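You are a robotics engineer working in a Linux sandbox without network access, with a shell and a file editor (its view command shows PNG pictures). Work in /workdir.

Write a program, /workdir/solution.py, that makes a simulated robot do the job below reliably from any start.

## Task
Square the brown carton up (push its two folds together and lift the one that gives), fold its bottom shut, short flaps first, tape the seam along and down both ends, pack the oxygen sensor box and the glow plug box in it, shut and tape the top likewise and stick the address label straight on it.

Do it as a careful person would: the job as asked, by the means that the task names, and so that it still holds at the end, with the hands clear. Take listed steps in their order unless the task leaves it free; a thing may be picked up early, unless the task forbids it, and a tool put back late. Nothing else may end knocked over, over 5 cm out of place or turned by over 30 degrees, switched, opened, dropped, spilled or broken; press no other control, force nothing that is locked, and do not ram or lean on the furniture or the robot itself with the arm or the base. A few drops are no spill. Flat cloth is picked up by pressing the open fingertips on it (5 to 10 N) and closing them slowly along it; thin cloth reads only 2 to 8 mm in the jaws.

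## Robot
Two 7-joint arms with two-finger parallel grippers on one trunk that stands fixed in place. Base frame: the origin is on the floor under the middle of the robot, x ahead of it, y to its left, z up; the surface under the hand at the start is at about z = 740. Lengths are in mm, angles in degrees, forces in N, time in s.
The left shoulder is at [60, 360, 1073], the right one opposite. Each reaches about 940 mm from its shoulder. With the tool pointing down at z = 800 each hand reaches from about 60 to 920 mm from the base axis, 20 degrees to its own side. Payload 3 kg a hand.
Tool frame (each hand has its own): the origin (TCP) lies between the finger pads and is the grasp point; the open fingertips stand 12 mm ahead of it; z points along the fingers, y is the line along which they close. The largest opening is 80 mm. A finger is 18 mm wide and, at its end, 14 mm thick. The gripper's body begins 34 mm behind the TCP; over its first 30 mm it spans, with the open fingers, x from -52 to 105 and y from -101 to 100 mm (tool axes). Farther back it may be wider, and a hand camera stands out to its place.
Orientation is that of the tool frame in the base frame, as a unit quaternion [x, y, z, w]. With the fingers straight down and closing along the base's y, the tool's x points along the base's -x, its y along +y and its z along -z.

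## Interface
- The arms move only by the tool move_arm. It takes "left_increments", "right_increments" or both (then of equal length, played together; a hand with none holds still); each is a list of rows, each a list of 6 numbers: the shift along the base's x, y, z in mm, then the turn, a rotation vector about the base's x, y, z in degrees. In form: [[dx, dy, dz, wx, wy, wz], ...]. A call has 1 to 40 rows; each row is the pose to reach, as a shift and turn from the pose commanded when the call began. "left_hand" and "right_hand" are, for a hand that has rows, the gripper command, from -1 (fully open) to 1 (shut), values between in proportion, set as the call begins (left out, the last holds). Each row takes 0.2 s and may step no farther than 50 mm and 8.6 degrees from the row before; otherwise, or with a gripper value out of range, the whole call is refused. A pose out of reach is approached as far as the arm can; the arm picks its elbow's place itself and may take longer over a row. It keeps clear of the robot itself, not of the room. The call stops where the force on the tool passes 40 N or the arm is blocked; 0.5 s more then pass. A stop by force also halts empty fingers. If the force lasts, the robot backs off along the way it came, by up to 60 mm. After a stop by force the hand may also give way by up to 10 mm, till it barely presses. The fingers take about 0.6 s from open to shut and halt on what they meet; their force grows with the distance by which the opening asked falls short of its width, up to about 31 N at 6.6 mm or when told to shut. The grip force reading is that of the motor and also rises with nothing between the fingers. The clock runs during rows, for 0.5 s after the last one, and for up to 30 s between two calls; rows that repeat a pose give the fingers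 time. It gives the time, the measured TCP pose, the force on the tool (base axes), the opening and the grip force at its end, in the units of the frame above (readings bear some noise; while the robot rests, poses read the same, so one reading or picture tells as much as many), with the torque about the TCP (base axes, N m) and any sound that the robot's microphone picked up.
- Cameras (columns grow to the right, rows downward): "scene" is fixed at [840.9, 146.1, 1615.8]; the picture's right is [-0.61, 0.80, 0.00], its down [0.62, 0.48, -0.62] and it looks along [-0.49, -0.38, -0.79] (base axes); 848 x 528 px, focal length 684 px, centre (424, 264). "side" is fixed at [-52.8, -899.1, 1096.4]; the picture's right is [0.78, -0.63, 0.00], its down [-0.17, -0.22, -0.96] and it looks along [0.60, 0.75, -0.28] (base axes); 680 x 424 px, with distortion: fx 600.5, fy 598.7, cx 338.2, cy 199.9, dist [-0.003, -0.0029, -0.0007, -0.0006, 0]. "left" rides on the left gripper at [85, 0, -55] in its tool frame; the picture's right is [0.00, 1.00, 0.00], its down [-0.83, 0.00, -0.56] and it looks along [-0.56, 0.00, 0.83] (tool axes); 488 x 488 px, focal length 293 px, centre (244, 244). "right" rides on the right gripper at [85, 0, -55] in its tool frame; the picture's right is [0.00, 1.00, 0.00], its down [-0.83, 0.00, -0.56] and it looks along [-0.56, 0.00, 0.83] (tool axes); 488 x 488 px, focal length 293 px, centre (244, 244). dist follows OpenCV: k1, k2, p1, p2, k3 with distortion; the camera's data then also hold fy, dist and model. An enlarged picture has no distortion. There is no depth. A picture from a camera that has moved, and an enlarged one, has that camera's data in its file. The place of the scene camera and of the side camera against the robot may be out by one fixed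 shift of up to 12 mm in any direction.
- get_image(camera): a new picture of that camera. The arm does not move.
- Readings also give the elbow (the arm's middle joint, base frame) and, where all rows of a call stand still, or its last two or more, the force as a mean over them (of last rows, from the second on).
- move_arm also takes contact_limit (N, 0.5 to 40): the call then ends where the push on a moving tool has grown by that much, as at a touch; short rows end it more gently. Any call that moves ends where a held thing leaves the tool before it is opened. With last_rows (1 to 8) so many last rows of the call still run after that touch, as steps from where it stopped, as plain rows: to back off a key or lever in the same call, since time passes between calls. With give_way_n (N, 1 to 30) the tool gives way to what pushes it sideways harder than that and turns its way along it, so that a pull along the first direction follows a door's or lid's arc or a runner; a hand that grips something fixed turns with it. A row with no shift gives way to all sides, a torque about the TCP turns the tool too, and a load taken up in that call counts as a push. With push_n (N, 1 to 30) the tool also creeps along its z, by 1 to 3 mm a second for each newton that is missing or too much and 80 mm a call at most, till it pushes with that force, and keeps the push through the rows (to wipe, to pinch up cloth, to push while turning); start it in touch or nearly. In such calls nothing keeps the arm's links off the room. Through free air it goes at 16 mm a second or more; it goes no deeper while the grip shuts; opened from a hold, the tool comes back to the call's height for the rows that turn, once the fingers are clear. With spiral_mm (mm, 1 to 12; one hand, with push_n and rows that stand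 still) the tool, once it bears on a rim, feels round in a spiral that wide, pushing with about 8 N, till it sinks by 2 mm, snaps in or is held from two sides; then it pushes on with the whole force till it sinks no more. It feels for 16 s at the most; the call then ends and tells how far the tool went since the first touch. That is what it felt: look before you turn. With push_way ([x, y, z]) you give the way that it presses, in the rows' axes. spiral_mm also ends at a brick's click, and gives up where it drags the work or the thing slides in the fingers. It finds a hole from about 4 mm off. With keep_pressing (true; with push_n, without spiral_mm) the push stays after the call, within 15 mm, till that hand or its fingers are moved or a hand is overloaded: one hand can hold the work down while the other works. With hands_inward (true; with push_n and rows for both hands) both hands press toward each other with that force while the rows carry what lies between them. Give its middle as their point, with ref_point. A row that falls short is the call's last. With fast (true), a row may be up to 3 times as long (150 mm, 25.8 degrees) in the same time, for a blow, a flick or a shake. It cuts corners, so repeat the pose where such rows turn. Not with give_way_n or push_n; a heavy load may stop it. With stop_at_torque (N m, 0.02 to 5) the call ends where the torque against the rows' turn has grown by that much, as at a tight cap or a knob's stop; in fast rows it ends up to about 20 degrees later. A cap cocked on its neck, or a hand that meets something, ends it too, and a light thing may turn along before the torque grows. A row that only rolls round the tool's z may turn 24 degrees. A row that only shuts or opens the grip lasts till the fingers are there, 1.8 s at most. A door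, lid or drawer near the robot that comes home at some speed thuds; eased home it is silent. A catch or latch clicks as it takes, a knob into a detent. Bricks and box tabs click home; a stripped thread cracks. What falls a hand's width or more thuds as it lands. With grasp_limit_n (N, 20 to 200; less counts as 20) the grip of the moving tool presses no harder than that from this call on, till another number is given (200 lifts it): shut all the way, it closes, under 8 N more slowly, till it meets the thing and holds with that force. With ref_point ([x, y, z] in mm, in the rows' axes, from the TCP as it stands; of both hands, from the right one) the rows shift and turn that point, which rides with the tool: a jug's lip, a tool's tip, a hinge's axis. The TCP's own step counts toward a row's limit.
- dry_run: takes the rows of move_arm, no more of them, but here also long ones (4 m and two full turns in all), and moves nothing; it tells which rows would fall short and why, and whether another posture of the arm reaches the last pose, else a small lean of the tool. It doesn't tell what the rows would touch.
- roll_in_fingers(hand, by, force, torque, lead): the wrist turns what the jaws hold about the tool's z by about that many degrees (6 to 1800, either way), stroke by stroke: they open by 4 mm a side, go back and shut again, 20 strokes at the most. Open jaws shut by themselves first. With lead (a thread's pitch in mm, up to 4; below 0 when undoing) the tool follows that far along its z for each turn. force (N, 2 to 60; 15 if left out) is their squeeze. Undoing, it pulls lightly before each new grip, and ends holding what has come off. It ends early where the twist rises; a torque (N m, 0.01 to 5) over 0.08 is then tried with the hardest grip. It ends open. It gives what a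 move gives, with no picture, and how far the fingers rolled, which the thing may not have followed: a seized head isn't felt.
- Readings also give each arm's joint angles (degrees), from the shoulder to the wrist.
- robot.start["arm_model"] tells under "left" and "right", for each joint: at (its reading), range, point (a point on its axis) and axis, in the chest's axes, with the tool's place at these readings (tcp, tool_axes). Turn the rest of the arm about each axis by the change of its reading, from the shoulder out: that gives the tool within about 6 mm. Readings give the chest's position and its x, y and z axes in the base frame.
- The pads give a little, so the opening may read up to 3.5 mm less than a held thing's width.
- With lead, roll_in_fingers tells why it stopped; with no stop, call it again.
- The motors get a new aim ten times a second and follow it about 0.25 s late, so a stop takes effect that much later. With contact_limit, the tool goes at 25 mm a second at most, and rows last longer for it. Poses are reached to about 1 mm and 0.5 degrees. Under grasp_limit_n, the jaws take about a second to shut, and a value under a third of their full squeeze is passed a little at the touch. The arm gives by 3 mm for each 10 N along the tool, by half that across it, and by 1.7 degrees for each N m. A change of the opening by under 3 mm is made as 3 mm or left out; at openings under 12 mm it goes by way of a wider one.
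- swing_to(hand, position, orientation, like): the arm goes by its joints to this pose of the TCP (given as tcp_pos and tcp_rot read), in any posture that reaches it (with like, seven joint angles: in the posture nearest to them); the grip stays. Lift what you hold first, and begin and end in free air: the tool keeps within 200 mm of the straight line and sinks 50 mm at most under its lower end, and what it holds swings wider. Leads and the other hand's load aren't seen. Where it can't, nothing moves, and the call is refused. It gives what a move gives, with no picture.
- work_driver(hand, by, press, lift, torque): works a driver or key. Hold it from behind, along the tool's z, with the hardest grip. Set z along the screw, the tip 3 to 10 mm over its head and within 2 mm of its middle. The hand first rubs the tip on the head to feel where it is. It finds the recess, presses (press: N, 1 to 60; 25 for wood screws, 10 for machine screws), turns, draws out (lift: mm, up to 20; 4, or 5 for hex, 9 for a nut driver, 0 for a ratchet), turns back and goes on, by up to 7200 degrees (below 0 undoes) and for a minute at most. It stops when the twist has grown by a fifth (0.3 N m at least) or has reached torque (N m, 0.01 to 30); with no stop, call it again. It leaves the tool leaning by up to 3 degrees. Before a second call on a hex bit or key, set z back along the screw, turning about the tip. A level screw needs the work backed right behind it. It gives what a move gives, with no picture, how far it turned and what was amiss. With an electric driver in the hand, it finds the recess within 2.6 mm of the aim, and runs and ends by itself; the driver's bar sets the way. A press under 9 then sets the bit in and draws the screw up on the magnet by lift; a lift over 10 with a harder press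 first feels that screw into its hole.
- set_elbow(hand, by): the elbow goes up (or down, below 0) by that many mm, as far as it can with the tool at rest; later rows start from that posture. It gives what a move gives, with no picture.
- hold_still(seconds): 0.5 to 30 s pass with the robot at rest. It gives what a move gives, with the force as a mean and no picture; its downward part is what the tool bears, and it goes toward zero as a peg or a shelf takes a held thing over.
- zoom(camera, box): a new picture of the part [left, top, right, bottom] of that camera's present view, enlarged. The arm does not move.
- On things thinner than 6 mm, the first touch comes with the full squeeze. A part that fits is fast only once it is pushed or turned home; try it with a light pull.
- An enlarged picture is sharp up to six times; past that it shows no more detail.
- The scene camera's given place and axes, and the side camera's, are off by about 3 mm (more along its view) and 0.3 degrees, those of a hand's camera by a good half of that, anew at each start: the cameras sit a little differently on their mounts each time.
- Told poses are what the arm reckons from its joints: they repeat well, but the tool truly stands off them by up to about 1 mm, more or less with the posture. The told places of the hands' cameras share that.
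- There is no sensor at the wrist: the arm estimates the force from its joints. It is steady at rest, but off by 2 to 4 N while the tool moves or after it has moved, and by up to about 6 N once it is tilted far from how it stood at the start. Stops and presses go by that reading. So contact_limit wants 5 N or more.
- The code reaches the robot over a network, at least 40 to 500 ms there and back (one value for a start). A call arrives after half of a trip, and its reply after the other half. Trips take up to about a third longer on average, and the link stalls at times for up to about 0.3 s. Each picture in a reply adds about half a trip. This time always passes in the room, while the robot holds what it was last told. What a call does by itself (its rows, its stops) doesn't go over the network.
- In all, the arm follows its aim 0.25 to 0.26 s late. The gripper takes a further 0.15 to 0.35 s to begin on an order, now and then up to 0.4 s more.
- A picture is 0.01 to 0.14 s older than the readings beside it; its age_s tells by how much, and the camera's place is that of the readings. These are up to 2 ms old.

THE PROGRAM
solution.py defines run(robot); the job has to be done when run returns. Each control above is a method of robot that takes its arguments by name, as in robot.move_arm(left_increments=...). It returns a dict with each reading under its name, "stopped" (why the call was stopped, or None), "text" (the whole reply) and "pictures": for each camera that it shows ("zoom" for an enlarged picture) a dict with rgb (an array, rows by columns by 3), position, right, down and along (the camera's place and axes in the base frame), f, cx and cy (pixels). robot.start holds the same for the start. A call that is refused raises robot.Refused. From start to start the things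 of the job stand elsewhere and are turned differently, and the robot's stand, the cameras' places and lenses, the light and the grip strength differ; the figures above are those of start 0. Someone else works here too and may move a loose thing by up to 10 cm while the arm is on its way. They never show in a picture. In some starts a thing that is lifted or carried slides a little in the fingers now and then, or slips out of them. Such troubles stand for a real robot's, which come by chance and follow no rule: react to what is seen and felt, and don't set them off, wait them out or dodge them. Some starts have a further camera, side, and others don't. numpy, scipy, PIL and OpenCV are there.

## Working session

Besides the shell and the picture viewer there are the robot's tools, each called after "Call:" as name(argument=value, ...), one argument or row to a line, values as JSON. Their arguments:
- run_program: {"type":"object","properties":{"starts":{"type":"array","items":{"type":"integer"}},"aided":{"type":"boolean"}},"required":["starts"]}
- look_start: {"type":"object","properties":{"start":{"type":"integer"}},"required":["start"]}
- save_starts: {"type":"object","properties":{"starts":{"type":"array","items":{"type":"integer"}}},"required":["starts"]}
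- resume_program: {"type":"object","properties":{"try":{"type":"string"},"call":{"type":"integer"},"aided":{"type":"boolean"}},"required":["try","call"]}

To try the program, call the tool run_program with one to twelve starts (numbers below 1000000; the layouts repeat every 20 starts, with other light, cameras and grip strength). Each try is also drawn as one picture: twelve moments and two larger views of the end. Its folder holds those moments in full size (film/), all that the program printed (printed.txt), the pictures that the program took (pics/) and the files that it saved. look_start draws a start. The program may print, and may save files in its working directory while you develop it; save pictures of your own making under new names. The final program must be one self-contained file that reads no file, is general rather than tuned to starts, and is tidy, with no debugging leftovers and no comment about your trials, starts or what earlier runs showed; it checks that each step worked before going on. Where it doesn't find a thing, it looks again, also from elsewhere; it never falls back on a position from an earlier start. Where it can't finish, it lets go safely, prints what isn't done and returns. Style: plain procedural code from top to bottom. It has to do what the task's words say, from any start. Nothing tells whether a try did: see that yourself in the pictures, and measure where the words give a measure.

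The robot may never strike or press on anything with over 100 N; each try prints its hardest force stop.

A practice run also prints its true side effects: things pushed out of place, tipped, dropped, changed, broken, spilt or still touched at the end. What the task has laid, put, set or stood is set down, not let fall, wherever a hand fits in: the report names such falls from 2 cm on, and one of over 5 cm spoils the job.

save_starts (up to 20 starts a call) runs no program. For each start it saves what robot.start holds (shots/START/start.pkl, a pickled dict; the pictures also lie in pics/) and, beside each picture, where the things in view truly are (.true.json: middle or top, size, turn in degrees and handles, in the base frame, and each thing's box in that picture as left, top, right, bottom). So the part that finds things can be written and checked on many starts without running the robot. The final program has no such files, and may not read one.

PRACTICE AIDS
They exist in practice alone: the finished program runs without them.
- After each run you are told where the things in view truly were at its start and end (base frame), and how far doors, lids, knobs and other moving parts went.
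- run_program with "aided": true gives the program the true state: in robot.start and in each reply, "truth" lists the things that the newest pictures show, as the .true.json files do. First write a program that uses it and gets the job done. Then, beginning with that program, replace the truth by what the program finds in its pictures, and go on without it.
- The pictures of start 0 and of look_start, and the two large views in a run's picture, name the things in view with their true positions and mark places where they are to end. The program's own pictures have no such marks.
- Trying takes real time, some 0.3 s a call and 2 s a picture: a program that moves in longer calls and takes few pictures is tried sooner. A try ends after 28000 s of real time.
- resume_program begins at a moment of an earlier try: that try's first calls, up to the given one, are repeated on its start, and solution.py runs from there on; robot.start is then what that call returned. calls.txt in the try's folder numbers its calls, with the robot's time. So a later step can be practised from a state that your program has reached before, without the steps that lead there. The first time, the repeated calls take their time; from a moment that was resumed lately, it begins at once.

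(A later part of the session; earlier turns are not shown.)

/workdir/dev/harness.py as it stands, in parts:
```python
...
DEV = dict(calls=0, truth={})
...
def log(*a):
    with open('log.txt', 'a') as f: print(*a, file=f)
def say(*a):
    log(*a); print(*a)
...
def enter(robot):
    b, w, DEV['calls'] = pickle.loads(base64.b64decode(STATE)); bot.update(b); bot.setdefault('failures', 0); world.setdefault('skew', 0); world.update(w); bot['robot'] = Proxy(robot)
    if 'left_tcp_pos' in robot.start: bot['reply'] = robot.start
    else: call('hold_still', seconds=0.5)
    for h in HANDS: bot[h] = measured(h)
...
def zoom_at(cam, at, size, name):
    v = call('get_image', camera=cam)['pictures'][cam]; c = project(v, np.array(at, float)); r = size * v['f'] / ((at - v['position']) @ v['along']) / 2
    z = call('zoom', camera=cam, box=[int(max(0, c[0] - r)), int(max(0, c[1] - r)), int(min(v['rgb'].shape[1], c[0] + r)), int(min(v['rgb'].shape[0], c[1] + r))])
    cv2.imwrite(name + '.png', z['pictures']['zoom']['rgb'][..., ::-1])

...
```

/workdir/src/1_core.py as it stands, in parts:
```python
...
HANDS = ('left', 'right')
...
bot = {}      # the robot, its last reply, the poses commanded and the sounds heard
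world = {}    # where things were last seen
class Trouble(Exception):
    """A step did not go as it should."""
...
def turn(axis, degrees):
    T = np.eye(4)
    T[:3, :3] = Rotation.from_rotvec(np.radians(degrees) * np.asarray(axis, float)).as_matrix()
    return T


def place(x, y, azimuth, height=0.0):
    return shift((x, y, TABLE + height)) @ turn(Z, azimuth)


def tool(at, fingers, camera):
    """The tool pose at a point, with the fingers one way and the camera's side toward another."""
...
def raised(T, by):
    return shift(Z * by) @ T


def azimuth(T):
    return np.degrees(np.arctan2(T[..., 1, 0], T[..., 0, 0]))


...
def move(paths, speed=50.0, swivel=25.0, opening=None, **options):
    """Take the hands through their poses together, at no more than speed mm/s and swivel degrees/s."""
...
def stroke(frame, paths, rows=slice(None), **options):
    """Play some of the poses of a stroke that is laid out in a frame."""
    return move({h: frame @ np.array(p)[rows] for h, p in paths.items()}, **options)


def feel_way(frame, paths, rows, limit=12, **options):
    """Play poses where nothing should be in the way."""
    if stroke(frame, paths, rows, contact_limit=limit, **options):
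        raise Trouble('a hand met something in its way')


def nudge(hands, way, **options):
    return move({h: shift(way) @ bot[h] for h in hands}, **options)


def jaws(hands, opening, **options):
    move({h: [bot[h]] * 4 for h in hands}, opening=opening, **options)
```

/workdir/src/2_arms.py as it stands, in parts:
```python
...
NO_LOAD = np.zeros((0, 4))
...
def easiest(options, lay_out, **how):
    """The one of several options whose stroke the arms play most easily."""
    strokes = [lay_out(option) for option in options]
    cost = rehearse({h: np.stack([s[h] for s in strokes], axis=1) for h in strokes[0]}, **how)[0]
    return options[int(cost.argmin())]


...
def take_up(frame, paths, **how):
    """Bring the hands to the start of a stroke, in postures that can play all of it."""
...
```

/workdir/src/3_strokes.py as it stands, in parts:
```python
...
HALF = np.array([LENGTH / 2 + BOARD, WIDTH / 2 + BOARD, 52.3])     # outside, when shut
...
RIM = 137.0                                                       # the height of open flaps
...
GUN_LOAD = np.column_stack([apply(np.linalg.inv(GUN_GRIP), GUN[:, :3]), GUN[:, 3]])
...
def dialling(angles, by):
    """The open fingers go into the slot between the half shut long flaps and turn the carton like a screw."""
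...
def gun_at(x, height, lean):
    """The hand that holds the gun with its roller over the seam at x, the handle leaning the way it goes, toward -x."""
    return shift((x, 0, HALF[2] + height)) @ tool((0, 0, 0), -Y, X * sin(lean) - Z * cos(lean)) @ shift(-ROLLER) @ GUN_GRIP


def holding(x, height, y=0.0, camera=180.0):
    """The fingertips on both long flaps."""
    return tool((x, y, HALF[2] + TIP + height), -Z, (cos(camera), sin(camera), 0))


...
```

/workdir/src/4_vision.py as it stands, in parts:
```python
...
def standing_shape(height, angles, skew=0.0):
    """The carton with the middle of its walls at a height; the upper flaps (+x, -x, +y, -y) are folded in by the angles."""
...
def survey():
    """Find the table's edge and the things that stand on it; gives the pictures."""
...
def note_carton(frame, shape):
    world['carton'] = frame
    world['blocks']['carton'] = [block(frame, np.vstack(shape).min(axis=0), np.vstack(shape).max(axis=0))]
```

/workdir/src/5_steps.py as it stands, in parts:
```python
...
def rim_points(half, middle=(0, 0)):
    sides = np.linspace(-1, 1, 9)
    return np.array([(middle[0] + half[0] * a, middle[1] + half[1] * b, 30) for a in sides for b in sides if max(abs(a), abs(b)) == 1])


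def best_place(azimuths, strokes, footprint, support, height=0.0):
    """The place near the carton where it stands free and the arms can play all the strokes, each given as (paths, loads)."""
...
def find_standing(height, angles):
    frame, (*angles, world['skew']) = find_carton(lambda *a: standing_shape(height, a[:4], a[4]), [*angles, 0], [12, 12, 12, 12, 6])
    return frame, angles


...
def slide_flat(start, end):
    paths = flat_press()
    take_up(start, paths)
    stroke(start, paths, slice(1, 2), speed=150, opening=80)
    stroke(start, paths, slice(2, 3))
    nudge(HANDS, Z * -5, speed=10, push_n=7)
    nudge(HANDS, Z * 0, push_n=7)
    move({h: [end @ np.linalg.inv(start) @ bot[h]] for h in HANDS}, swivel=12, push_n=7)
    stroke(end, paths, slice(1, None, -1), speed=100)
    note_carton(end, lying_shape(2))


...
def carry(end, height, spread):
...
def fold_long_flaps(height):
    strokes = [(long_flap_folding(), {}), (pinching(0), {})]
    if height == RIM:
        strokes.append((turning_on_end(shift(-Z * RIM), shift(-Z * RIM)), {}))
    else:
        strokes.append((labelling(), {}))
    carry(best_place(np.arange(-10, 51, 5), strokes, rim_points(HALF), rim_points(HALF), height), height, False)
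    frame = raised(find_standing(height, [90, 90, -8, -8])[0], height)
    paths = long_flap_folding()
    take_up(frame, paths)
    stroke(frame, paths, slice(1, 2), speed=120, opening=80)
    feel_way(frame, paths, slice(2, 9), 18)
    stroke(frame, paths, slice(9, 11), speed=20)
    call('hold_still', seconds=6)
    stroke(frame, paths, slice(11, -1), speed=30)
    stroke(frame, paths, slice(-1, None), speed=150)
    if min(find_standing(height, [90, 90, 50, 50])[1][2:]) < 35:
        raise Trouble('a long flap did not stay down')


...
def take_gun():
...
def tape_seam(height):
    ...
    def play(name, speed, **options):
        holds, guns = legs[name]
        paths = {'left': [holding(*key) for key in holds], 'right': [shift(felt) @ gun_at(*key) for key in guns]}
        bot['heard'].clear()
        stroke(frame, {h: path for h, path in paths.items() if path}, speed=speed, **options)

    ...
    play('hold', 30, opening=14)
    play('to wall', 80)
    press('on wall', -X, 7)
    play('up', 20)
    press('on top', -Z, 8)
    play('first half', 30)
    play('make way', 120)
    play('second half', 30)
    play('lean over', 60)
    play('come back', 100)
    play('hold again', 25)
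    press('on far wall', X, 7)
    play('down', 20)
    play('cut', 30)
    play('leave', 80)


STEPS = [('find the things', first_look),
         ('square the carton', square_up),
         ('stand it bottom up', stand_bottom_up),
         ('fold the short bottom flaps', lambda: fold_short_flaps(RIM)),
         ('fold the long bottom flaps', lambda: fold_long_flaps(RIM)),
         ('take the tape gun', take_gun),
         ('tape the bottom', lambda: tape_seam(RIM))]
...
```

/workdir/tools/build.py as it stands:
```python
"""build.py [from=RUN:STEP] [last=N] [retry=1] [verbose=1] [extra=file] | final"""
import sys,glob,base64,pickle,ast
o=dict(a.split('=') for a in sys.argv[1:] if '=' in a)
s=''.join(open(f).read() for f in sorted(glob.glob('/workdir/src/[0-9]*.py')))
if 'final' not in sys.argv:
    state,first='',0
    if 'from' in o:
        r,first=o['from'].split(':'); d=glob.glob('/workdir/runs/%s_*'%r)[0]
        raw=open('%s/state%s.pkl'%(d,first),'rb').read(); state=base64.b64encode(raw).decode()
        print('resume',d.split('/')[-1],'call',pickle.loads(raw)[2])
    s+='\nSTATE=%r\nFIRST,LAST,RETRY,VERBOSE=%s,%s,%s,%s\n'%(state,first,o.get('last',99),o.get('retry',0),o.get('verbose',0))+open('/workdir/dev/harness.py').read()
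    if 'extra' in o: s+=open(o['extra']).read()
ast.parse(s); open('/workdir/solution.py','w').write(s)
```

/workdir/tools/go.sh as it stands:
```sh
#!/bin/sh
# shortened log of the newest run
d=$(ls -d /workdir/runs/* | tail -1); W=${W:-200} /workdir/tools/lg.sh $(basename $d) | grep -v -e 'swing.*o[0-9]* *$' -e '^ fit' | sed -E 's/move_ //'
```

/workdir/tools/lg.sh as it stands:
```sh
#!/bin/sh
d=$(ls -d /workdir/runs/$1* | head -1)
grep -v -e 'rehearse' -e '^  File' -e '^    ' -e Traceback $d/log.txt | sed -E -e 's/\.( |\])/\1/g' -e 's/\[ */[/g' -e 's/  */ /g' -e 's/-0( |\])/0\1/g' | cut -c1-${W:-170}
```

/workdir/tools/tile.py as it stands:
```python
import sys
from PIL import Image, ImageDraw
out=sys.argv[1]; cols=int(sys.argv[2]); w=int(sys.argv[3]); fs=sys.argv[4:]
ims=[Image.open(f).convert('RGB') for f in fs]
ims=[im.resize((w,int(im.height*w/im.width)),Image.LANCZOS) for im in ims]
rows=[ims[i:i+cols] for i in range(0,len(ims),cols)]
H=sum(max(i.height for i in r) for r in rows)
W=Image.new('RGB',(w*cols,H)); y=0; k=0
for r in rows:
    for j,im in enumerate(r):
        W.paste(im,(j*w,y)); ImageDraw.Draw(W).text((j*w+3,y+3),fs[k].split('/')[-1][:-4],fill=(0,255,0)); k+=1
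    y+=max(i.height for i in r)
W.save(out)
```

```bash
cd /workdir && python3 - <<'EOF'
import re
p='src/5_steps.py'; s=open(p).read()
s=s.replace('''    if min(find_standing(height, [90, 90, 50, 50])[1][2:]) < 35:
        raise Trouble('a long flap did not stay down')
''','''    note_carton(world['carton'], standing_shape(height, [90, 90, 50, 50]))


def turn_for_taping(height):
    frame, angles = find_standing(height, [90, 90, 50, 50])
    for _ in range(3):
        if min(angles[2:]) < 35:
            raise Trouble('a long flap did not stay down')
        by = (-60 - azimuth(frame) + 90) % 180 - 90
        if abs(by) < 6:
            return
        def lay_out(camera):
            return {'right': [raised(frame, height) @ T @ tool((0, 0, 0), -Z, Y * camera) for T in dialling(angles[2:], by)]}
        paths = lay_out(easiest((1, -1), lay_out))
        take_up(np.eye(4), paths)
        stroke(np.eye(4), paths, slice(1, 2), speed=120, opening=80)
        feel_way(np.eye(4), paths, slice(2, 3))
        stroke(np.eye(4), paths, slice(3, 7), swivel=20)
        stroke(np.eye(4), paths, slice(7, None), speed=100)
        note_carton(frame @ turn(Z, by), standing_shape(height, angles))
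        frame, angles = find_standing(height, angles)
''')
s=s.replace('''    carry(best_place(np.arange(-10, 51, 5), strokes, rim_points(HALF), rim_points(HALF), height), height, False)''','''    carry(place(520, -230, 10), height, False)''')
s=s.replace('''         ('take the tape gun', take_gun),''','''         ('turn it for taping', lambda: turn_for_taping(RIM)),
         ('take the tape gun', take_gun),''')
s=s.replace('''    play('lean over', 60)
''','''    return
    play('lean over', 60)
''')
open(p,'w').write(s)
EOF
python3 tools/build.py verbose=2
```

```text
(no output)
```

Call:
run_program(
  starts=[5],
  aided=true,
)

```text
start 5: the program ran to its end; ended at 377 s after 168 calls; force stops 0; side effects: none; picture: runs/077_start5/film.png
truly, at the start (base frame, mm): brown carton middle [447.0, -182.0, 742.0], turned -97.0 degrees; oxygen sensor box middle [285.0, 34.0, 760.0], turned 179.0 degrees; brown carton inside top [402.0, -176.0, 828.0], turned -97.0 degrees; glow plug box middle [319.0, 108.0, 757.0], turned -166.0 degrees; address label middle [485.0, 40.0, 815.0], turned -90.0 degrees; label feeder middle [511.0, 40.0, 777.0], turned -90.0 degrees; brown carton back top flap middle [519.0, -362.0, 752.0], turned to 0.0 degrees (shut 90.0, open 0.0); brown carton back wall middle [425.0, -350.0, 752.0], turned to 178.0 degrees (shut 90.0, open 0.0); brown carton right top flap middle [510.0, -396.0, 745.0], turned to -0.0 degrees (shut 90.0, open 0.0); brown carton right wall middle [421.0, -385.0, 745.0], turned to 2.0 degrees (shut 90.0, open 0.0); brown carton back bottom flap middle [332.0, -338.0, 752.0], turned to 0.0 degrees (shut 90.0, open 0.0); leaflet middle [769.0, -300.0, 873.0], turned -90.0 degrees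; brown carton front top flap middle [540.0, -193.0, 742.0], turned to 0.0 degrees (shut 90.0, open 0.0); brown carton right bottom flap middle [332.0, -374.0, 745.0], turned to -0.0 degrees (shut 90.0, open 0.0); brown carton left top flap middle [540.0, -158.0, 749.0], turned to 0.0 degrees (shut 90.0, open 0.0); brown carton left wall middle [451.0, -147.0, 749.0], turned to 2.0 degrees (shut 90.0, open 0.0)
truly, at the end (base frame, mm): brown carton middle [594.0, -177.0, 876.0], turned 124.0 degrees; oxygen sensor box middle [285.0, 34.0, 760.0], turned 179.0 degrees; brown carton inside top [522.0, -225.0, 921.0], turned 124.0 degrees; glow plug box middle [319.0, 108.0, 757.0], turned -166.0 degrees; address label middle [485.0, 40.0, 815.0], turned -90.0 degrees; red tape gun middle [600.0, -706.0, 769.0], turned 96.0 degrees; brown carton left wall middle [589.0, -324.0, 876.0], turned to 87.7 degrees (shut 90.0, open 0.0); brown carton left bottom flap middle [566.0, -287.0, 923.0], turned to 90.6 degrees (shut 90.0, open 0.0); brown carton back bottom flap middle [474.0, -250.0, 955.0], turned to 49.3 degrees (shut 90.0, open 0.0); brown carton back wall middle [447.0, -268.0, 876.0], turned to 92.3 degrees (shut 90.0, open 0.0); brown carton left top flap middle [589.0, -324.0, 787.0], turned to 0.0 degrees (shut 90.0, open 0.0); brown carton right bottom flap middle [475.0, -158.0, 922.0], turned to 92.0 degrees (shut 90.0, open 0.0); brown carton front bottom flap middle [567.0, -195.0, 956.0], turned to 48.7 degrees (shut 90.0, open 0.0); brown carton back top flap middle [447.0, -268.0, 783.0], turned to 0.9 degrees (shut 90.0, open 0.0); brown carton right wall middle [452.0, -122.0, 876.0], turned to 87.7 degrees (shut 90.0, open 0.0)
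truly, parts that move: brown carton back top flap turns from 90 (shut) to 0 (open) degrees: 0 at the start, 0 to 1.3 on the way, 0.9 at the end; brown carton back wall turns from 90 (shut) to 0 (open) degrees: 178 at the start, 45 to 178 on the way, 92.3 at the end; brown carton right top flap turns from 90 (shut) to 0 (open) degrees: -0 at the start, -0 to -0 on the way, -0 at the end; brown carton right wall turns from 90 (shut) to 0 (open) degrees: 2 at the start, 2 to 135 on the way, 87.7 at the end; brown carton back bottom flap turns from 90 (shut) to 0 (open) degrees: 0 at the start, -14.3 to 90.2 on the way, 49.3 at the end; brown carton front top flap turns from 90 (shut) to 0 (open) degrees: 0 at the start, 0 to 0.7 on the way, 0.5 at the end; brown carton right bottom flap turns from 90 (shut) to 0 (open) degrees: -0 at the start, -0 to 172 on the way, 92 at the end; brown carton left top flap turns from 90 (shut) to 0 (open) degrees: 0 at the start, 0 to 0 on the way, 0 at the end
FAILED 7 tape the bottom Trouble('stopped (right hand): the held thing left the tool; the commanded pose is now the measured one')
```

```bash
cd /workdir && W=190 tools/go.sh | grep -e STEP -e '^ carton' -e FAIL -e place -e felt -e heard -e rehearse | grep -v 'rehearse n[0-9]* best [0-2]\.'
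```

```text
STEP 0 find the things call 0 t 0.0
STEP 1 square the carton call 10 t 9.0
 carton [445.6 -181.5 82.7] [1] true front [447.0, -182.0, 742.0] yaw -97.0 tilt 0 mid [436 -266 747] lw=2
 place [400 -205 105] 3s
 carton [401.9 -203.8 104.1] [0.7] true front [403.0, -203.0, 742.0] yaw -76.0 tilt 0 mid [424 -285.5 747 ] lw=2
 carton [427 -299.8 104 ] [92.9] true front [427.0, -299.0, 742.0] yaw -76.0 tilt 0 mid [425.5 -293.5 828.5] lw=94
 carton [427.3 -301.1 104 ] [90.5] true front [427.0, -299.0, 742.0] yaw -76.0 tilt 0 mid [426.5 -297.5 828.5] lw=91
STEP 2 stand it bottom up call 62 t 134.5
 place [380 -280 75] 8s
 carton [378.2 -283 74.8] [-0.2 2.3 -0.3 2.3 -1.2] true front [297.0, -258.0, 876.0] yaw -105.0 tilt 90 mid [381 -280.5 876 ] lw=90
STEP 3 fold the short bottom flaps call 77 t 182.5
 place [500 -205 45] 9s
 carton [502.7 -203.7 44.9] [1.2 1.4 -13.5 -11.2 1.2] true front [443.0, -140.0, 876.0] yaw -135.0 tilt 90 mid [503.5 -202.5 876 ] bbf=-14 fbf=-14 lw=89
 carton [505.5 -201.7 44.9] [74.8 87.8 -13.2 -11.5 -0.4] true front [442.0, -141.0, 876.0] yaw -135.0 tilt 90 mid [503 -203 876] bbf=-14 fbf=-14 lbf=91 lw=90 rbf=92
STEP 4 fold the long bottom flaps call 106 t 259.8
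 carton [518.2 -228.4 11 ] [98.1 84.7 -5.9 -6.4 2.3] true front [504.0, -143.0, 876.0] yaw -170.0 tilt 90 mid [517 -229 876] bbf=-7 fbf=-8 lbf=91 lw=89 rbf=92
STEP 5 turn it for taping call 130 t 313.1
 carton [518.7 -227 10.9] [92 85.3 54.7 60 3.3] true front [504.0, -143.0, 876.0] yaw -169.0 tilt 90 mid [516.5 -229 876 ] bbf=52 fbf=52 lbf=91 lw=88 rbf=92
 carton [521.1 -224.1 -52.4] [104.2 94.1 50.3 51.6 2.6] true front [589.0, -173.0, 876.0] yaw 128.0 tilt 90 mid [519 -224 876] bbf=49 fbf=49 lbf=91 lw=88 rbf=92
 carton [522.5 -222.9 -56.3] [109.3 90.7 50.4 51.2 2.8] true front [594.0, -177.0, 876.0] yaw 124.0 tilt 90 mid [520.5 -222.5 876 ] bbf=49 fbf=49 lbf=91 lw=88 rbf=92
STEP 6 take the tape gun call 156 t 352.0
STEP 7 tape the bottom call 167 t 374.3
FAILED 7 tape the bottom Trouble('stopped (right hand): the held thing left the tool; the commanded pose is now the measured one')
```

```bash
cd /workdir && cat > dev/x1.py <<'EOF'
def run(robot):
    enter(robot); DEV['calls'] = 168
    try:
        bot['right', 'load'], bot['right', 'busy'] = NO_LOAD, False
        jaws(HANDS, 80); del world['tape gun']
        survey(); take_gun(); tape_seam(RIM)
        f = raised(world['carton'], RIM)
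        def gun(*keys, **o): move({'right': [f @ gun_at(*k) for k in keys]}, **o); log('   gun', keys[-1])
        def hold(*keys, **o): move({'left': [f @ holding(*k) for k in keys]}, **o)
        gun((-128, 10, -10), (-140, 12, -10), (-205, 12, -10), speed=30)
        zoom_at('side', (f @ [-140, 0, 50, 1])[:3], 200, 'a')
        for k in ((-205, 12, -30), (-205, 12, -40), (-205, 12, -45), (-205, 12, -50), (-205, 8, -52), (-205, 2, -52), (-205, -6, -52), (-205, -14, -52)):
            gun(k, speed=30)
            if 'snap' in bot['heard']: break
        zoom_at('side', (f @ [-140, 0, 50, 1])[:3], 200, 'b')
        gun((-215, 60, -40), (-100, 150, -10), speed=60)
        zoom_at('side', (f @ [-140, 0, 50, 1])[:3], 200, 'c')
        zoom_at('scene', (f @ [-140, 0, 50, 1])[:3], 200, 'd')
    except Exception as e:
        say('FAILED', repr(e)); log(traceback.format_exc())
EOF
python3 tools/build.py from=077:7 verbose=2 extra=dev/x1.py
```

```text
resume 077_start5 call 167
```

Call:
resume_program(
  try="077_start5",
  call=168,
  aided=true,
)

```text
start 5: the program ran to its end; ended at 482 s after 58 calls; force stops 1, the hardest at 42 N; side effects: order gun is still touched; picture: runs/078_start5/film.png
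truly, at the start (base frame, mm): brown carton middle [447.0, -182.0, 742.0], turned -97.0 degrees; oxygen sensor box middle [285.0, 34.0, 760.0], turned 179.0 degrees; brown carton inside top [402.0, -176.0, 828.0], turned -97.0 degrees; glow plug box middle [319.0, 108.0, 757.0], turned -166.0 degrees; address label middle [485.0, 40.0, 815.0], turned -90.0 degrees; label feeder middle [511.0, 40.0, 777.0], turned -90.0 degrees; brown carton back top flap middle [519.0, -362.0, 752.0], turned to 0.0 degrees (shut 90.0, open 0.0); brown carton back wall middle [425.0, -350.0, 752.0], turned to 178.0 degrees (shut 90.0, open 0.0); brown carton right top flap middle [510.0, -396.0, 745.0], turned to -0.0 degrees (shut 90.0, open 0.0); brown carton right wall middle [421.0, -385.0, 745.0], turned to 2.0 degrees (shut 90.0, open 0.0); brown carton back bottom flap middle [332.0, -338.0, 752.0], turned to 0.0 degrees (shut 90.0, open 0.0); leaflet middle [769.0, -300.0, 873.0], turned -90.0 degrees; brown carton front top flap middle [540.0, -193.0, 742.0], turned to 0.0 degrees (shut 90.0, open 0.0); brown carton right bottom flap middle [332.0, -374.0, 745.0], turned to -0.0 degrees (shut 90.0, open 0.0); brown carton left top flap middle [540.0, -158.0, 749.0], turned to 0.0 degrees (shut 90.0, open 0.0); brown carton left wall middle [451.0, -147.0, 749.0], turned to 2.0 degrees (shut 90.0, open 0.0)
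truly, at the end (base frame, mm): brown carton middle [591.0, -179.0, 876.0], turned 124.0 degrees; oxygen sensor box middle [285.0, 34.0, 760.0], turned 179.0 degrees; brown carton inside top [520.0, -228.0, 921.0], turned 124.0 degrees; glow plug box middle [319.0, 108.0, 757.0], turned -166.0 degrees; address label middle [485.0, 40.0, 815.0], turned -90.0 degrees; red tape gun middle [491.0, -173.0, 1013.0], turned 124.0 degrees; brown carton right bottom flap middle [472.0, -161.0, 922.0], turned to 91.9 degrees (shut 90.0, open 0.0); brown carton front bottom flap middle [556.0, -203.0, 927.0], turned to 90.3 degrees (shut 90.0, open 0.0); brown carton back bottom flap middle [480.0, -247.0, 927.0], turned to 90.3 degrees (shut 90.0, open 0.0); brown carton left bottom flap middle [564.0, -289.0, 923.0], turned to 90.6 degrees (shut 90.0, open 0.0); brown carton right wall middle [449.0, -124.0, 876.0], turned to 87.7 degrees (shut 90.0, open 0.0); brown carton back wall middle [444.0, -271.0, 876.0], turned to 92.3 degrees (shut 90.0, open 0.0); brown carton left wall middle [586.0, -326.0, 876.0], turned to 87.7 degrees (shut 90.0, open 0.0); brown carton right top flap middle [449.0, -124.0, 787.0], turned to -0.0 degrees (shut 90.0, open 0.0); brown carton front top flap middle [592.0, -179.0, 783.0], turned to -0.5 degrees (shut 90.0, open 0.0); brown carton back top flap middle [445.0, -271.0, 783.0], turned to 1.2 degrees (shut 90.0, open 0.0)
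truly, parts that move: brown carton back top flap turns from 90 (shut) to 0 (open) degrees: 0 at the start, 0 to 2.4 on the way, 1.2 at the end; brown carton back wall turns from 90 (shut) to 0 (open) degrees: 178 at the start, 45 to 178 on the way, 92.3 at the end; brown carton right top flap turns from 90 (shut) to 0 (open) degrees: -0 at the start, -0 to -0 on the way, -0 at the end; brown carton right wall turns from 90 (shut) to 0 (open) degrees: 2 at the start, 2 to 135 on the way, 87.7 at the end; brown carton back bottom flap turns from 90 (shut) to 0 (open) degrees: 0 at the start, -14.3 to 90.3 on the way, 90.3 at the end; brown carton front top flap turns from 90 (shut) to 0 (open) degrees: 0 at the start, -0.5 to 0.7 on the way, -0.5 at the end; brown carton right bottom flap turns from 90 (shut) to 0 (open) degrees: -0 at the start, -0 to 172 on the way, 91.9 at the end; brown carton left top flap turns from 90 (shut) to 0 (open) degrees: 0 at the start, 0 to 0 on the way, 0 at the end
FAILED Trouble('stopped in row 3 (right hand): the force on the tool passed its limit at 42 N (the readings are from after the stop); the commanded pose is now the measured one')
```

```bash
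cd /workdir && W=160 tools/go.sh | tail -32; d=$(ls -d runs/* | tail -1); python3 tools/tile.py out/t.png 2 600 $(ls $d/[a-f].png)
```

```text
 #202 L[467 -140 941] F[0 0 10] o14 R[678 -461 980] F[0 -2 -5] o22.1 [-0.4 -0.2 0.1] 
 #203 L[467 -140 941] F[0 0 10] o14 R[677 -460 981] F[1 -6 -5] o22.1 [-0.4 -0.3 0.1] 
 #204 L[467 -140 941] F[-1 0 10] o14 R[677 -460 981] F[2 -8 -3] o22.1 [-0.8 -0.3 0.1] 
 #205 L[467 -140 941] F[-1 0 10] o14 R[677 -459 981] F[2 -7 -2] o22.1 [-0.9 -0.4 0 ] 
 #206 L[467 -140 941] F[-1 0 10] o14 R[676 -459 981] F[3 -7 -2] o22.1 [-0.9 -0.4 0 ] | [520 -226 921] 124.0 tNone bbf=90 btf=2 fbf=90 lbf=91 lw=88 rbf=92
 #207 L[467 -140 941] F[-2 1 10] o14 R[676 -458 981] F[3 -7 -2] o22.1 [-0.9 -0.4 0 ] 
 #208 L[467 -140 941] F[-3 2 11] o14 R[675 -457 982] F[3 -7 -3] o22.1 [-0.8 -0.4 0 ] | [520 -225 921] 124.0 tNone bbf=90 btf=2 fbf=90 lbf=91 lw=88 rbf=92
 #209 L[467 -140 941] F[-2 1 10] o14 R[675 -457 981] F[4 -8 -2] o22.4 [-1 -0.5 0 ] 
felt [-9 0 0]
 #210 L[467 -140 941] F[-2 2 11] o14 R[647 -414 1090] F[-1 -3 -4] o22.1 ['heard: rip, rip, rip'] [-0.1 -0.2 -0.2] 
 #211 L[467 -140 941] F[-2 1 10] o14 R[616 -367 1119] F[-1 -2 -4] o22.1 [-0.2 -0.1 -0.1] 
 #212 L[467 -140 941] F[-2 1 10] o14 R[616 -367 1115] F[1 -1 -3] o22.1 [-0.4 0.1 0 ] 
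 #213 L[467 -140 941] F[-2 1 10] o14 R[616 -368 1113] F[-1 -1 -4] o22.1 [-0.4 0 -0.2] 
 #214 L[467 -140 941] F[-2 1 10] o14 R[616 -368 1112] F[0 -1 1] o22.1 [-0.1 0.1 -0.2] 
 #215 L[467 -140 941] F[-2 0 10] o14 R[616 -368 1112] F[0 -1 5] o22.1 [0 0.2 -0.2] 
 #216 L[467 -140 941] F[-1 1 10] o14 R[616 -368 1112] F[0 -1 6] o22.1 [0 0.2 -0.2] 
felt [0 0 -3]
 #217 L[467 -140 941] F[-1 0 10] o14 R[573 -304 1111] F[1 -3 6] o22.1 ['heard: rip, rip'] [0.1 0.4 0.1] 
 #218 L[367 154 1170] F[-2 -1 -1] o14 R[573 -304 1111] F[-1 -2 6] o22.1 [0.1 0.5 -0.1] 
 #219 L[367 154 1170] F[-1 -1 0] o14 R[490 -179 1110] F[-1 -3 7] o22.1 ['heard: rip, rip, rip, rip'] [0.4 0.1 -0.2] | [517 -220 925] 124.0 tNone bbf=90 bt
 #220 L[367 154 1170] F[-1 -3 1] o14 R[443 -107 1113] F[-1 -2 -4] o22.1 [-0.3 0 -0.1] | [521 -227 921] 124.0 tNone bbf=90 btf=2 fbf=90 lbf=91 lw=88 rbf=92
 gun (-205, 12, -10)
 #223 L[367 154 1170] F[-2 -2 0] o14 R[473 -153 1080] F[0 -4 -4] o22.1 [-0.2 0 0.2] 
 gun (-205, 12, -30)
 #224 L[367 154 1170] F[-1 -1 0] o14 R[486 -172 1058] F[0 -1 -3] o22.1 [-0.3 0 0 ] 
 gun (-205, 12, -40)
 #225 L[367 154 1170] F[-1 -1 0] o14 R[493 -180 1055] F[0 -4 22] o21.8 [-0.2 0.2 -0.2] | [520 -227 921] 124.0 tNone bbf=90 btf=2 fbf=90 lbf=91 lw=88 rbf=9
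 gun (-205, 12, -45)
 #226 L[368 154 1170] F[-1 -2 -1] o14 R[499 -187 1050] F[0 -2 -4] o22.1 ['stopped in row 3 (right hand): the force on the tool passed its limit at 42 N (t
FAILED Trouble('stopped in row 3 (right hand): the force on the tool passed its limit at 42 N (the readings are from after the stop); the commanded pose is now 
<run_path>.Trouble: stopped in row 3 (right hand): the force on the tool passed its limit at 42 N (the readings are from after the stop); the commanded pose is 
```

```bash
cd /workdir && cat > dev/x1.py <<'EOF'
def run(robot):
    enter(robot); DEV['calls'] = 219
    try:
        bot['right', 'load'], bot['right', 'busy'] = GUN_LOAD, True
        f = raised(world['carton'], RIM)
        def gun(*keys, **o): move({'right': [f @ gun_at(*k) for k in keys]}, **o); log('   gun', keys[-1])
        def hold(*keys, **o): move({'left': [f @ holding(*k) for k in keys]}, **o)
        gun((-126, 12, -10), (-140, 12, -10), (-180, -5, 0), speed=30)
        zoom_at('side', (f @ [-140, 0, 50, 1])[:3], 200, 'a')
        for k in ((-178, -20, 0), (-176, -30, 0), (-174, -36, 0), (-172, -42, 0), (-170, -48, 0), (-166, -50, 0), (-162, -50, 0), (-158, -50, 0)):
            gun(k, speed=20)
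            if 'snap' in bot['heard']: break
        zoom_at('side', (f @ [-140, 0, 50, 1])[:3], 200, 'b')
        gun((-215, -30, 0), (-215, 60, -10), (-100, 150, -10), speed=60)
        zoom_at('side', (f @ [-140, 0, 50, 1])[:3], 200, 'c')
        zoom_at('scene', (f @ [-140, 0, 50, 1])[:3], 200, 'd')
    except Exception as e:
        say('FAILED', repr(e)); log(traceback.format_exc())
EOF
python3 tools/build.py from=077:7 verbose=2 extra=dev/x1.py
```

```text
resume 077_start5 call 167
```

Call:
resume_program(
  try="078_start5",
  call=219,
  aided=true,
)

```text
start 5: the program ran to its end; ended at 494 s after 18 calls; force stops 0; side effects: none; picture: runs/079_start5/film.png
truly, at the start (base frame, mm): brown carton middle [447.0, -182.0, 742.0], turned -97.0 degrees; oxygen sensor box middle [285.0, 34.0, 760.0], turned 179.0 degrees; brown carton inside top [402.0, -176.0, 828.0], turned -97.0 degrees; glow plug box middle [319.0, 108.0, 757.0], turned -166.0 degrees; address label middle [485.0, 40.0, 815.0], turned -90.0 degrees; label feeder middle [511.0, 40.0, 777.0], turned -90.0 degrees; brown carton back top flap middle [519.0, -362.0, 752.0], turned to 0.0 degrees (shut 90.0, open 0.0); brown carton back wall middle [425.0, -350.0, 752.0], turned to 178.0 degrees (shut 90.0, open 0.0); brown carton right top flap middle [510.0, -396.0, 745.0], turned to -0.0 degrees (shut 90.0, open 0.0); brown carton right wall middle [421.0, -385.0, 745.0], turned to 2.0 degrees (shut 90.0, open 0.0); brown carton back bottom flap middle [332.0, -338.0, 752.0], turned to 0.0 degrees (shut 90.0, open 0.0); leaflet middle [769.0, -300.0, 873.0], turned -90.0 degrees; brown carton front top flap middle [540.0, -193.0, 742.0], turned to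 0.0 degrees (shut 90.0, open 0.0); brown carton right bottom flap middle [332.0, -374.0, 745.0], turned to -0.0 degrees (shut 90.0, open 0.0); brown carton left top flap middle [540.0, -158.0, 749.0], turned to 0.0 degrees (shut 90.0, open 0.0); brown carton left wall middle [451.0, -147.0, 749.0], turned to 2.0 degrees (shut 90.0, open 0.0)
truly, at the end (base frame, mm): brown carton middle [590.0, -168.0, 876.0], turned 124.0 degrees; oxygen sensor box middle [285.0, 34.0, 760.0], turned 179.0 degrees; brown carton inside top [518.0, -216.0, 921.0], turned 124.0 degrees; glow plug box middle [319.0, 108.0, 757.0], turned -166.0 degrees; address label middle [485.0, 40.0, 815.0], turned -90.0 degrees; brown carton back bottom flap middle [471.0, -240.0, 953.0], turned to 53.4 degrees (shut 90.0, open 0.0); brown carton front bottom flap middle [561.0, -187.0, 953.0], turned to 53.4 degrees (shut 90.0, open 0.0); brown carton right bottom flap middle [471.0, -149.0, 922.0], turned to 91.9 degrees (shut 90.0, open 0.0); brown carton left bottom flap middle [561.0, -278.0, 923.0], turned to 90.6 degrees (shut 90.0, open 0.0); brown carton back wall middle [442.0, -259.0, 876.0], turned to 92.2 degrees (shut 90.0, open 0.0); brown carton right wall middle [448.0, -112.0, 876.0], turned to 87.8 degrees (shut 90.0, open 0.0); brown carton left wall middle [583.0, -315.0, 876.0], turned to 87.8 degrees (shut 90.0, open 0.0); label feeder middle [511.0, 40.0, 777.0], turned -90.0 degrees
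truly, parts that move: brown carton back top flap turns from 90 (shut) to 0 (open) degrees: 0 at the start, 0 to 1.2 on the way, 1.2 at the end; brown carton back wall turns from 90 (shut) to 0 (open) degrees: 178 at the start, 92.2 to 178 on the way, 92.2 at the end; brown carton right top flap turns from 90 (shut) to 0 (open) degrees: -0 at the start, -0 to -0 on the way, -0 at the end; brown carton right wall turns from 90 (shut) to 0 (open) degrees: 2 at the start, 2 to 87.8 on the way, 87.8 at the end; brown carton back bottom flap turns from 90 (shut) to 0 (open) degrees: 0 at the start, 0 to 90.3 on the way, 53.4 at the end; brown carton front top flap turns from 90 (shut) to 0 (open) degrees: 0 at the start, 0 to 1 on the way, 1 at the end; brown carton right bottom flap turns from 90 (shut) to 0 (open) degrees: -0 at the start, -0 to 92 on the way, 91.9 at the end; brown carton left top flap turns from 90 (shut) to 0 (open) degrees: 0 at the start, 0 to 0 on the way, 0 at the end
```

```bash
cd /workdir && W=130 tools/go.sh | grep -v '^ gun' | tail -12; d=$(ls -d runs/* | tail -1); python3 tools/tile.py out/t.png 2 600 $(ls $d/[a-f].png)
```

```text
 #220 L[367 155 1171] F[-1 -1 0] o14 R[440 -102 1105] F[0 -4 0] o0.0 [-0.1 0 0.2] | [518 -216 921] 124.0 tNone bbf=53 fbf=53
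 #223 L[367 155 1171] F[-1 -1 0] o14 R[441 -104 1090] F[-1 -2 1] o0.0 [-0.3 0.1 0 ] 
 #224 L[367 155 1171] F[-1 -1 0] o14 R[442 -106 1080] F[-1 -2 2] o0.0 [-0.3 0 -0.1] 
 #225 L[367 155 1171] F[-1 -1 0] o14 R[443 -107 1074] F[0 -1 4] o0.0 [-0.5 0.3 -0.2] 
 #226 L[367 155 1171] F[-2 -1 0] o14 R[444 -109 1068] F[-1 -1 2] o0.0 [-0.3 0.1 -0.2] 
 #227 L[367 155 1171] F[-2 -1 0] o14 R[445 -111 1062] F[-2 -2 3] o0.0 [-0.3 0 0 ] 
 #228 L[367 155 1171] F[-2 -1 0] o14 R[448 -114 1061] F[0 -2 1] o0.0 [-0.2 0.1 0.1] 
 #229 L[367 155 1171] F[-1 -1 0] o14 R[450 -117 1060] F[-1 1 0] o0.0 [-0.4 0 -0.2] 
 #230 L[367 155 1171] F[-1 -1 0] o14 R[452 -120 1060] F[0 0 1] o0.0 [-0.3 0.2 -0.1] 
 #233 L[367 154 1171] F[-1 -2 1] o14 R[501 -195 1252] F[-1 0 1] o0.0 [-0.4 0.1 -0.2] 
```

View /workdir/out/t.png

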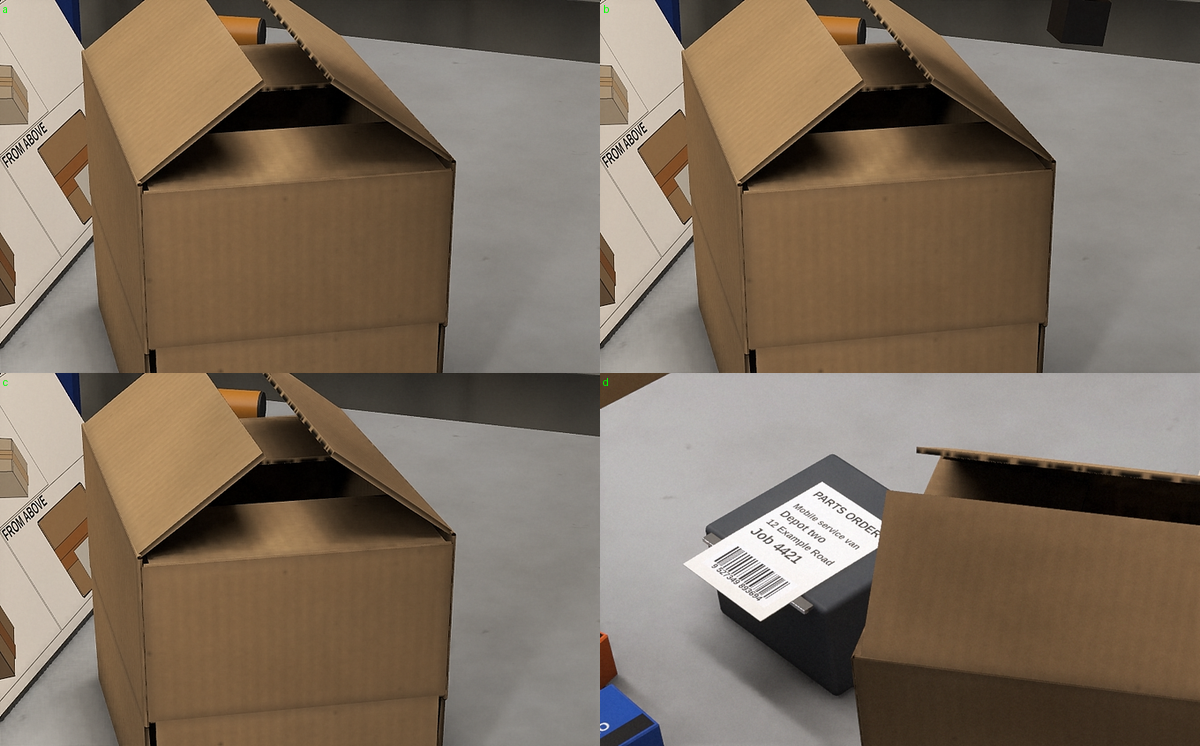

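```bash
cd /workdir
cat > dev/x1.py <<'EOF'
def tail_test():
        f = raised(world['carton'], RIM)
        def gun(*keys, **o): move({'right': [f @ gun_at(*k) for k in keys]}, **o); log('   gun', keys[-1])
        def hold(*keys, **o): move({'left': [f @ holding(*k) for k in keys]}, **o)
        def pics(n):
            for cam in ('side', 'scene'):
                try: zoom_at(cam, (f @ [-140, 0, 40, 1])[:3], 200, n + cam)
                except Exception: pass
        gun((-126, 12, -10), (-140, 12, -10), (-180, -5, 0), speed=30)
        pics('a')
        for k in ((-178, -20, 0), (-176, -30, 0), (-174, -36, 0), (-172, -42, 0), (-170, -48, 0), (-166, -50, 0), (-162, -50, 0), (-158, -50, 0)):
            gun(k, speed=20)
            if 'snap' in bot['heard']: break
        gun((-215, -30, 0), (-215, 60, -10), (-100, 150, -10), speed=60)
        pics('b')
STEPS.append(('tail', tail_test))
EOF
python3 tools/build.py verbose=2 extra=dev/x1.py
```

```text
(no output)
```

Call:
run_program(
  starts=[0],
  aided=true,
)

```text
start 0: the program ran to its end; ended at 38 s after 21 calls; force stops 1, the hardest at 40 N; side effects: order carton back is still touched; order carton back bottom is still touched; order carton back top is still touched; picture: runs/080_start0/film.png
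truly, at the start (base frame, mm): brown carton middle [370.0, -215.0, 742.0], turned -90.0 degrees; oxygen sensor box middle [353.0, -21.0, 760.0], turned 133.0 degrees; brown carton inside top [325.0, -215.0, 828.0], turned -90.0 degrees; glow plug box middle [326.0, 179.0, 757.0], turned -155.0 degrees; address label middle [485.0, 40.0, 815.0], turned -90.0 degrees; brown carton back top flap middle [464.0, -385.0, 752.0], turned to 0.0 degrees (shut 90.0, open 0.0); brown carton right top flap middle [460.0, -420.0, 745.0], turned to -0.0 degrees (shut 90.0, open 0.0); label feeder middle [511.0, 40.0, 777.0], turned -90.0 degrees; brown carton back wall middle [370.0, -385.0, 752.0], turned to 178.0 degrees (shut 90.0, open 0.0); brown carton right wall middle [370.0, -420.0, 745.0], turned to 2.0 degrees (shut 90.0, open 0.0); red tape gun middle [384.0, -636.0, 769.0], turned 10.0 degrees; leaflet middle [769.0, -300.0, 873.0], turned -90.0 degrees; brown carton front top flap middle [464.0, -215.0, 742.0], turned to 0.0 degrees (shut 90.0, open 0.0); brown carton back bottom flap middle [276.0, -385.0, 752.0], turned to 0.0 degrees (shut 90.0, open 0.0); brown carton right bottom flap middle [280.0, -420.0, 745.0], turned to -0.0 degrees (shut 90.0, open 0.0); brown carton left top flap middle [460.0, -180.0, 749.0], turned to 0.0 degrees (shut 90.0, open 0.0)
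truly, at the end (base frame, mm): brown carton middle [370.0, -215.0, 743.0], turned -90.0 degrees; oxygen sensor box middle [353.0, -21.0, 760.0], turned 133.0 degrees; brown carton inside top [326.0, -215.0, 829.0], turned -90.0 degrees; glow plug box middle [326.0, 179.0, 757.0], turned -155.0 degrees; address label middle [485.0, 40.0, 815.0], turned -90.0 degrees; brown carton left wall middle [370.0, -180.0, 750.0], turned to 2.0 degrees (shut 90.0, open 0.0); brown carton right wall middle [370.0, -420.0, 744.0], turned to 2.0 degrees (shut 90.0, open 0.0); brown carton back wall middle [370.0, -385.0, 751.0], turned to 178.0 degrees (shut 90.0, open 0.0); brown carton left bottom flap middle [280.0, -180.0, 750.0], turned to 0.0 degrees (shut 90.0, open 0.0); brown carton right bottom flap middle [280.0, -420.0, 744.0], turned to -0.0 degrees (shut 90.0, open 0.0); brown carton left top flap middle [460.0, -180.0, 750.0], turned to 0.0 degrees (shut 90.0, open 0.0); brown carton right top flap middle [460.0, -420.0, 744.0], turned to -0.0 degrees (shut 90.0, open 0.0); brown carton back bottom flap middle [276.0, -385.0, 751.0], turned to 0.0 degrees (shut 90.0, open 0.0); brown carton front bottom flap middle [276.0, -215.0, 743.0], turned to 0.0 degrees (shut 90.0, open 0.0); brown carton back top flap middle [464.0, -385.0, 751.0], turned to 0.0 degrees (shut 90.0, open 0.0); brown carton front top flap middle [464.0, -215.0, 743.0], turned to 0.0 degrees (shut 90.0, open 0.0)
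truly, parts that move: brown carton back top flap turns from 90 (shut) to 0 (open) degrees: 0 at the start, 0 to 0 on the way, 0 at the end; brown carton right top flap turns from 90 (shut) to 0 (open) degrees: -0 at the start, -0 to -0 on the way, -0 at the end; brown carton back wall turns from 90 (shut) to 0 (open) degrees: 178 at the start, 178 to 178 on the way, 178 at the end; brown carton right wall turns from 90 (shut) to 0 (open) degrees: 2 at the start, 2 to 2 on the way, 2 at the end; brown carton front top flap turns from 90 (shut) to 0 (open) degrees: 0 at the start, 0 to 0 on the way, 0 at the end; brown carton back bottom flap turns from 90 (shut) to 0 (open) degrees: 0 at the start, 0 to 0 on the way, 0 at the end; brown carton right bottom flap turns from 90 (shut) to 0 (open) degrees: -0 at the start, -0 to -0 on the way, -0 at the end; brown carton left top flap turns from 90 (shut) to 0 (open) degrees: 0 at the start, 0 to 0 on the way, 0 at the end
FAILED 1 square the carton Trouble('stopped in row 3 (right hand): the force on the tool passed its limit at 40 N (the readings are from after the stop); the commanded pose is now the measured one')
```

```bash
cd /workdir && cat > tools/sum.sh <<'EOF'
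#!/bin/sh
# one-line-per-event summary of a run (default newest)
d=${1:-$(basename $(ls -d /workdir/runs/* | tail -1))}
W=400 /workdir/tools/lg.sh $d | grep -e STEP -e '^ carton' -e FAIL -e '^ place' -e heard -e rehearse -e stopped -e 'out of reach' -e '^ note' | grep -v 'rehearse n[0-9]* best [0-4]\.' | sed -E 's/true front \[[^]]*\] //; s/tilt [0-9]+ //; s/move_ //; s/\| .*//' | cut -c1-${W:-170}
EOF
chmod +x tools/sum.sh; tools/sum.sh
```

```text
STEP 0 find the things call 0 t 0.0
STEP 1 square the carton call 10 t 10.2
 carton [369.4 -216.7 89.9] [1.1] yaw -90.0 mid [370 -300 747] lw=2
 place [360 -230 105] 1s
 #21 L[370 -187 764] F[0 2 1] o80 R[369 -417 765] F[0 0 0] o79.9 ['stopped in row 3 (right hand): the force on the tool passed its limit at 40 N (the readings are from af
FAILED 1 square the carton Trouble('stopped in row 3 (right hand): the force on the tool passed its limit at 40 N (the readings are from after the stop); the commanded po
<run_path>.Trouble: stopped in row 3 (right hand): the force on the tool passed its limit at 40 N (the readings are from after the stop); the commanded pose is now the me
```

```bash
cd /workdir && W=200 tools/go.sh | grep '#' | tail -6; ls runs/080_start0/film | head -20 | tr '\n' ' '
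```

```text
 #16 swing L[369 -186 952] F[1 2 1] o80 R[565 -372 1228] F[-1 0 0] o79.9 
 #17 swing L[370 -186 952] F[-1 2 0] o80 R[369 -417 952] F[0 0 0] o79.9 
 #18 L[370 -186 952] F[0 2 0] o80 R[369 -417 952] F[1 0 1] o79.9 
 #19 L[369 -187 812] F[1 1 -1] o80 R[369 -416 812] F[-2 1 0] o79.9 
 #20 L[370 -187 768] F[-1 1 0] o80 R[369 -417 768] F[-2 1 0] o79.9 gap28 
 #21 L[370 -187 764] F[0 2 1] o80 R[369 -417 765] F[0 0 0] o79.9 ['stopped in row 3 (right hand): the force on the tool passed its limit at 40 N (the readings are from after the stop); the comma
00_0s.png 01_0s.png 02_6s.png 03_6s.png 04_21s.png 05_21s.png 06_26s.png 07_26s.png 08_33s.png 09_33s.png 10_38s.png 11_38s.png 
```

```bash
cd /workdir && python3 - <<'EOF'
p='src/5_steps.py'; s=open(p).read()
s=s.replace('''    nudge(HANDS, Z * -5, speed=10, push_n=7)
    nudge(HANDS, Z * 0, push_n=7)
''','''    nudge(HANDS, Z * -4, speed=10)
    move({h: [bot[h]] * 4 for h in HANDS}, push_n=7)
''')
open(p,'w').write(s)
EOF
python3 tools/build.py from=080:1 verbose=2 extra=dev/x1.py
```

```text
resume 080_start0 call 10
```

Call:
resume_program(
  try="080_start0",
  call=10,
  aided=true,
)

```text
start 0: the program ran to its end; ended at 444 s after 208 calls; force stops 0; side effects: order gun is still touched; picture: runs/081_start0/film.png
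truly, at the start (base frame, mm): brown carton middle [370.0, -215.0, 742.0], turned -90.0 degrees; oxygen sensor box middle [353.0, -21.0, 760.0], turned 133.0 degrees; brown carton inside top [325.0, -215.0, 828.0], turned -90.0 degrees; glow plug box middle [326.0, 179.0, 757.0], turned -155.0 degrees; address label middle [485.0, 40.0, 815.0], turned -90.0 degrees; brown carton back top flap middle [464.0, -385.0, 752.0], turned to 0.0 degrees (shut 90.0, open 0.0); brown carton right top flap middle [460.0, -420.0, 745.0], turned to -0.0 degrees (shut 90.0, open 0.0); label feeder middle [511.0, 40.0, 777.0], turned -90.0 degrees; brown carton back wall middle [370.0, -385.0, 752.0], turned to 178.0 degrees (shut 90.0, open 0.0); brown carton right wall middle [370.0, -420.0, 745.0], turned to 2.0 degrees (shut 90.0, open 0.0); red tape gun middle [384.0, -636.0, 769.0], turned 10.0 degrees; leaflet middle [769.0, -300.0, 873.0], turned -90.0 degrees; brown carton front top flap middle [464.0, -215.0, 742.0], turned to 0.0 degrees (shut 90.0, open 0.0); brown carton back bottom flap middle [276.0, -385.0, 752.0], turned to 0.0 degrees (shut 90.0, open 0.0); brown carton right bottom flap middle [280.0, -420.0, 745.0], turned to -0.0 degrees (shut 90.0, open 0.0); brown carton left top flap middle [460.0, -180.0, 749.0], turned to 0.0 degrees (shut 90.0, open 0.0)
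truly, at the end (base frame, mm): brown carton middle [594.0, -194.0, 876.0], turned 123.0 degrees; oxygen sensor box middle [353.0, -21.0, 760.0], turned 133.0 degrees; brown carton inside top [522.0, -241.0, 921.0], turned 123.0 degrees; glow plug box middle [326.0, 179.0, 757.0], turned -155.0 degrees; address label middle [485.0, 40.0, 815.0], turned -90.0 degrees; red tape gun middle [509.0, -217.0, 1213.0], turned 131.0 degrees; brown carton front bottom flap middle [558.0, -217.0, 927.0], turned to 90.3 degrees (shut 90.0, open 0.0); brown carton back bottom flap middle [483.0, -261.0, 927.0], turned to 90.3 degrees (shut 90.0, open 0.0); brown carton right bottom flap middle [476.0, -174.0, 922.0], turned to 91.1 degrees (shut 90.0, open 0.0); brown carton left bottom flap middle [565.0, -304.0, 923.0], turned to 90.6 degrees (shut 90.0, open 0.0); brown carton right wall middle [454.0, -138.0, 876.0], turned to 88.3 degrees (shut 90.0, open 0.0); brown carton back wall middle [447.0, -285.0, 876.0], turned to 91.7 degrees (shut 90.0, open 0.0); brown carton left wall middle [587.0, -341.0, 876.0], turned to 88.3 degrees (shut 90.0, open 0.0); label feeder middle [511.0, 40.0, 777.0], turned -90.0 degrees
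truly, parts that move: brown carton back top flap turns from 90 (shut) to 0 (open) degrees: 0 at the start, -0.3 to 2.9 on the way, 2.9 at the end; brown carton right top flap turns from 90 (shut) to 0 (open) degrees: -0 at the start, -0 to -0 on the way, 0 at the end; brown carton back wall turns from 90 (shut) to 0 (open) degrees: 178 at the start, 45 to 178 on the way, 91.7 at the end; brown carton right wall turns from 90 (shut) to 0 (open) degrees: 2 at the start, 2 to 135 on the way, 88.3 at the end; brown carton front top flap turns from 90 (shut) to 0 (open) degrees: 0 at the start, -0.7 to 1.5 on the way, -0.7 at the end; brown carton back bottom flap turns from 90 (shut) to 0 (open) degrees: 0 at the start, -14.9 to 90.3 on the way, 90.3 at the end; brown carton right bottom flap turns from 90 (shut) to 0 (open) degrees: -0 at the start, -0 to 172 on the way, 91.1 at the end; brown carton left top flap turns from 90 (shut) to 0 (open) degrees: 0 at the start, 0 to 0.3 on the way, 0.3 at the end
DONE to 8 call 218
```

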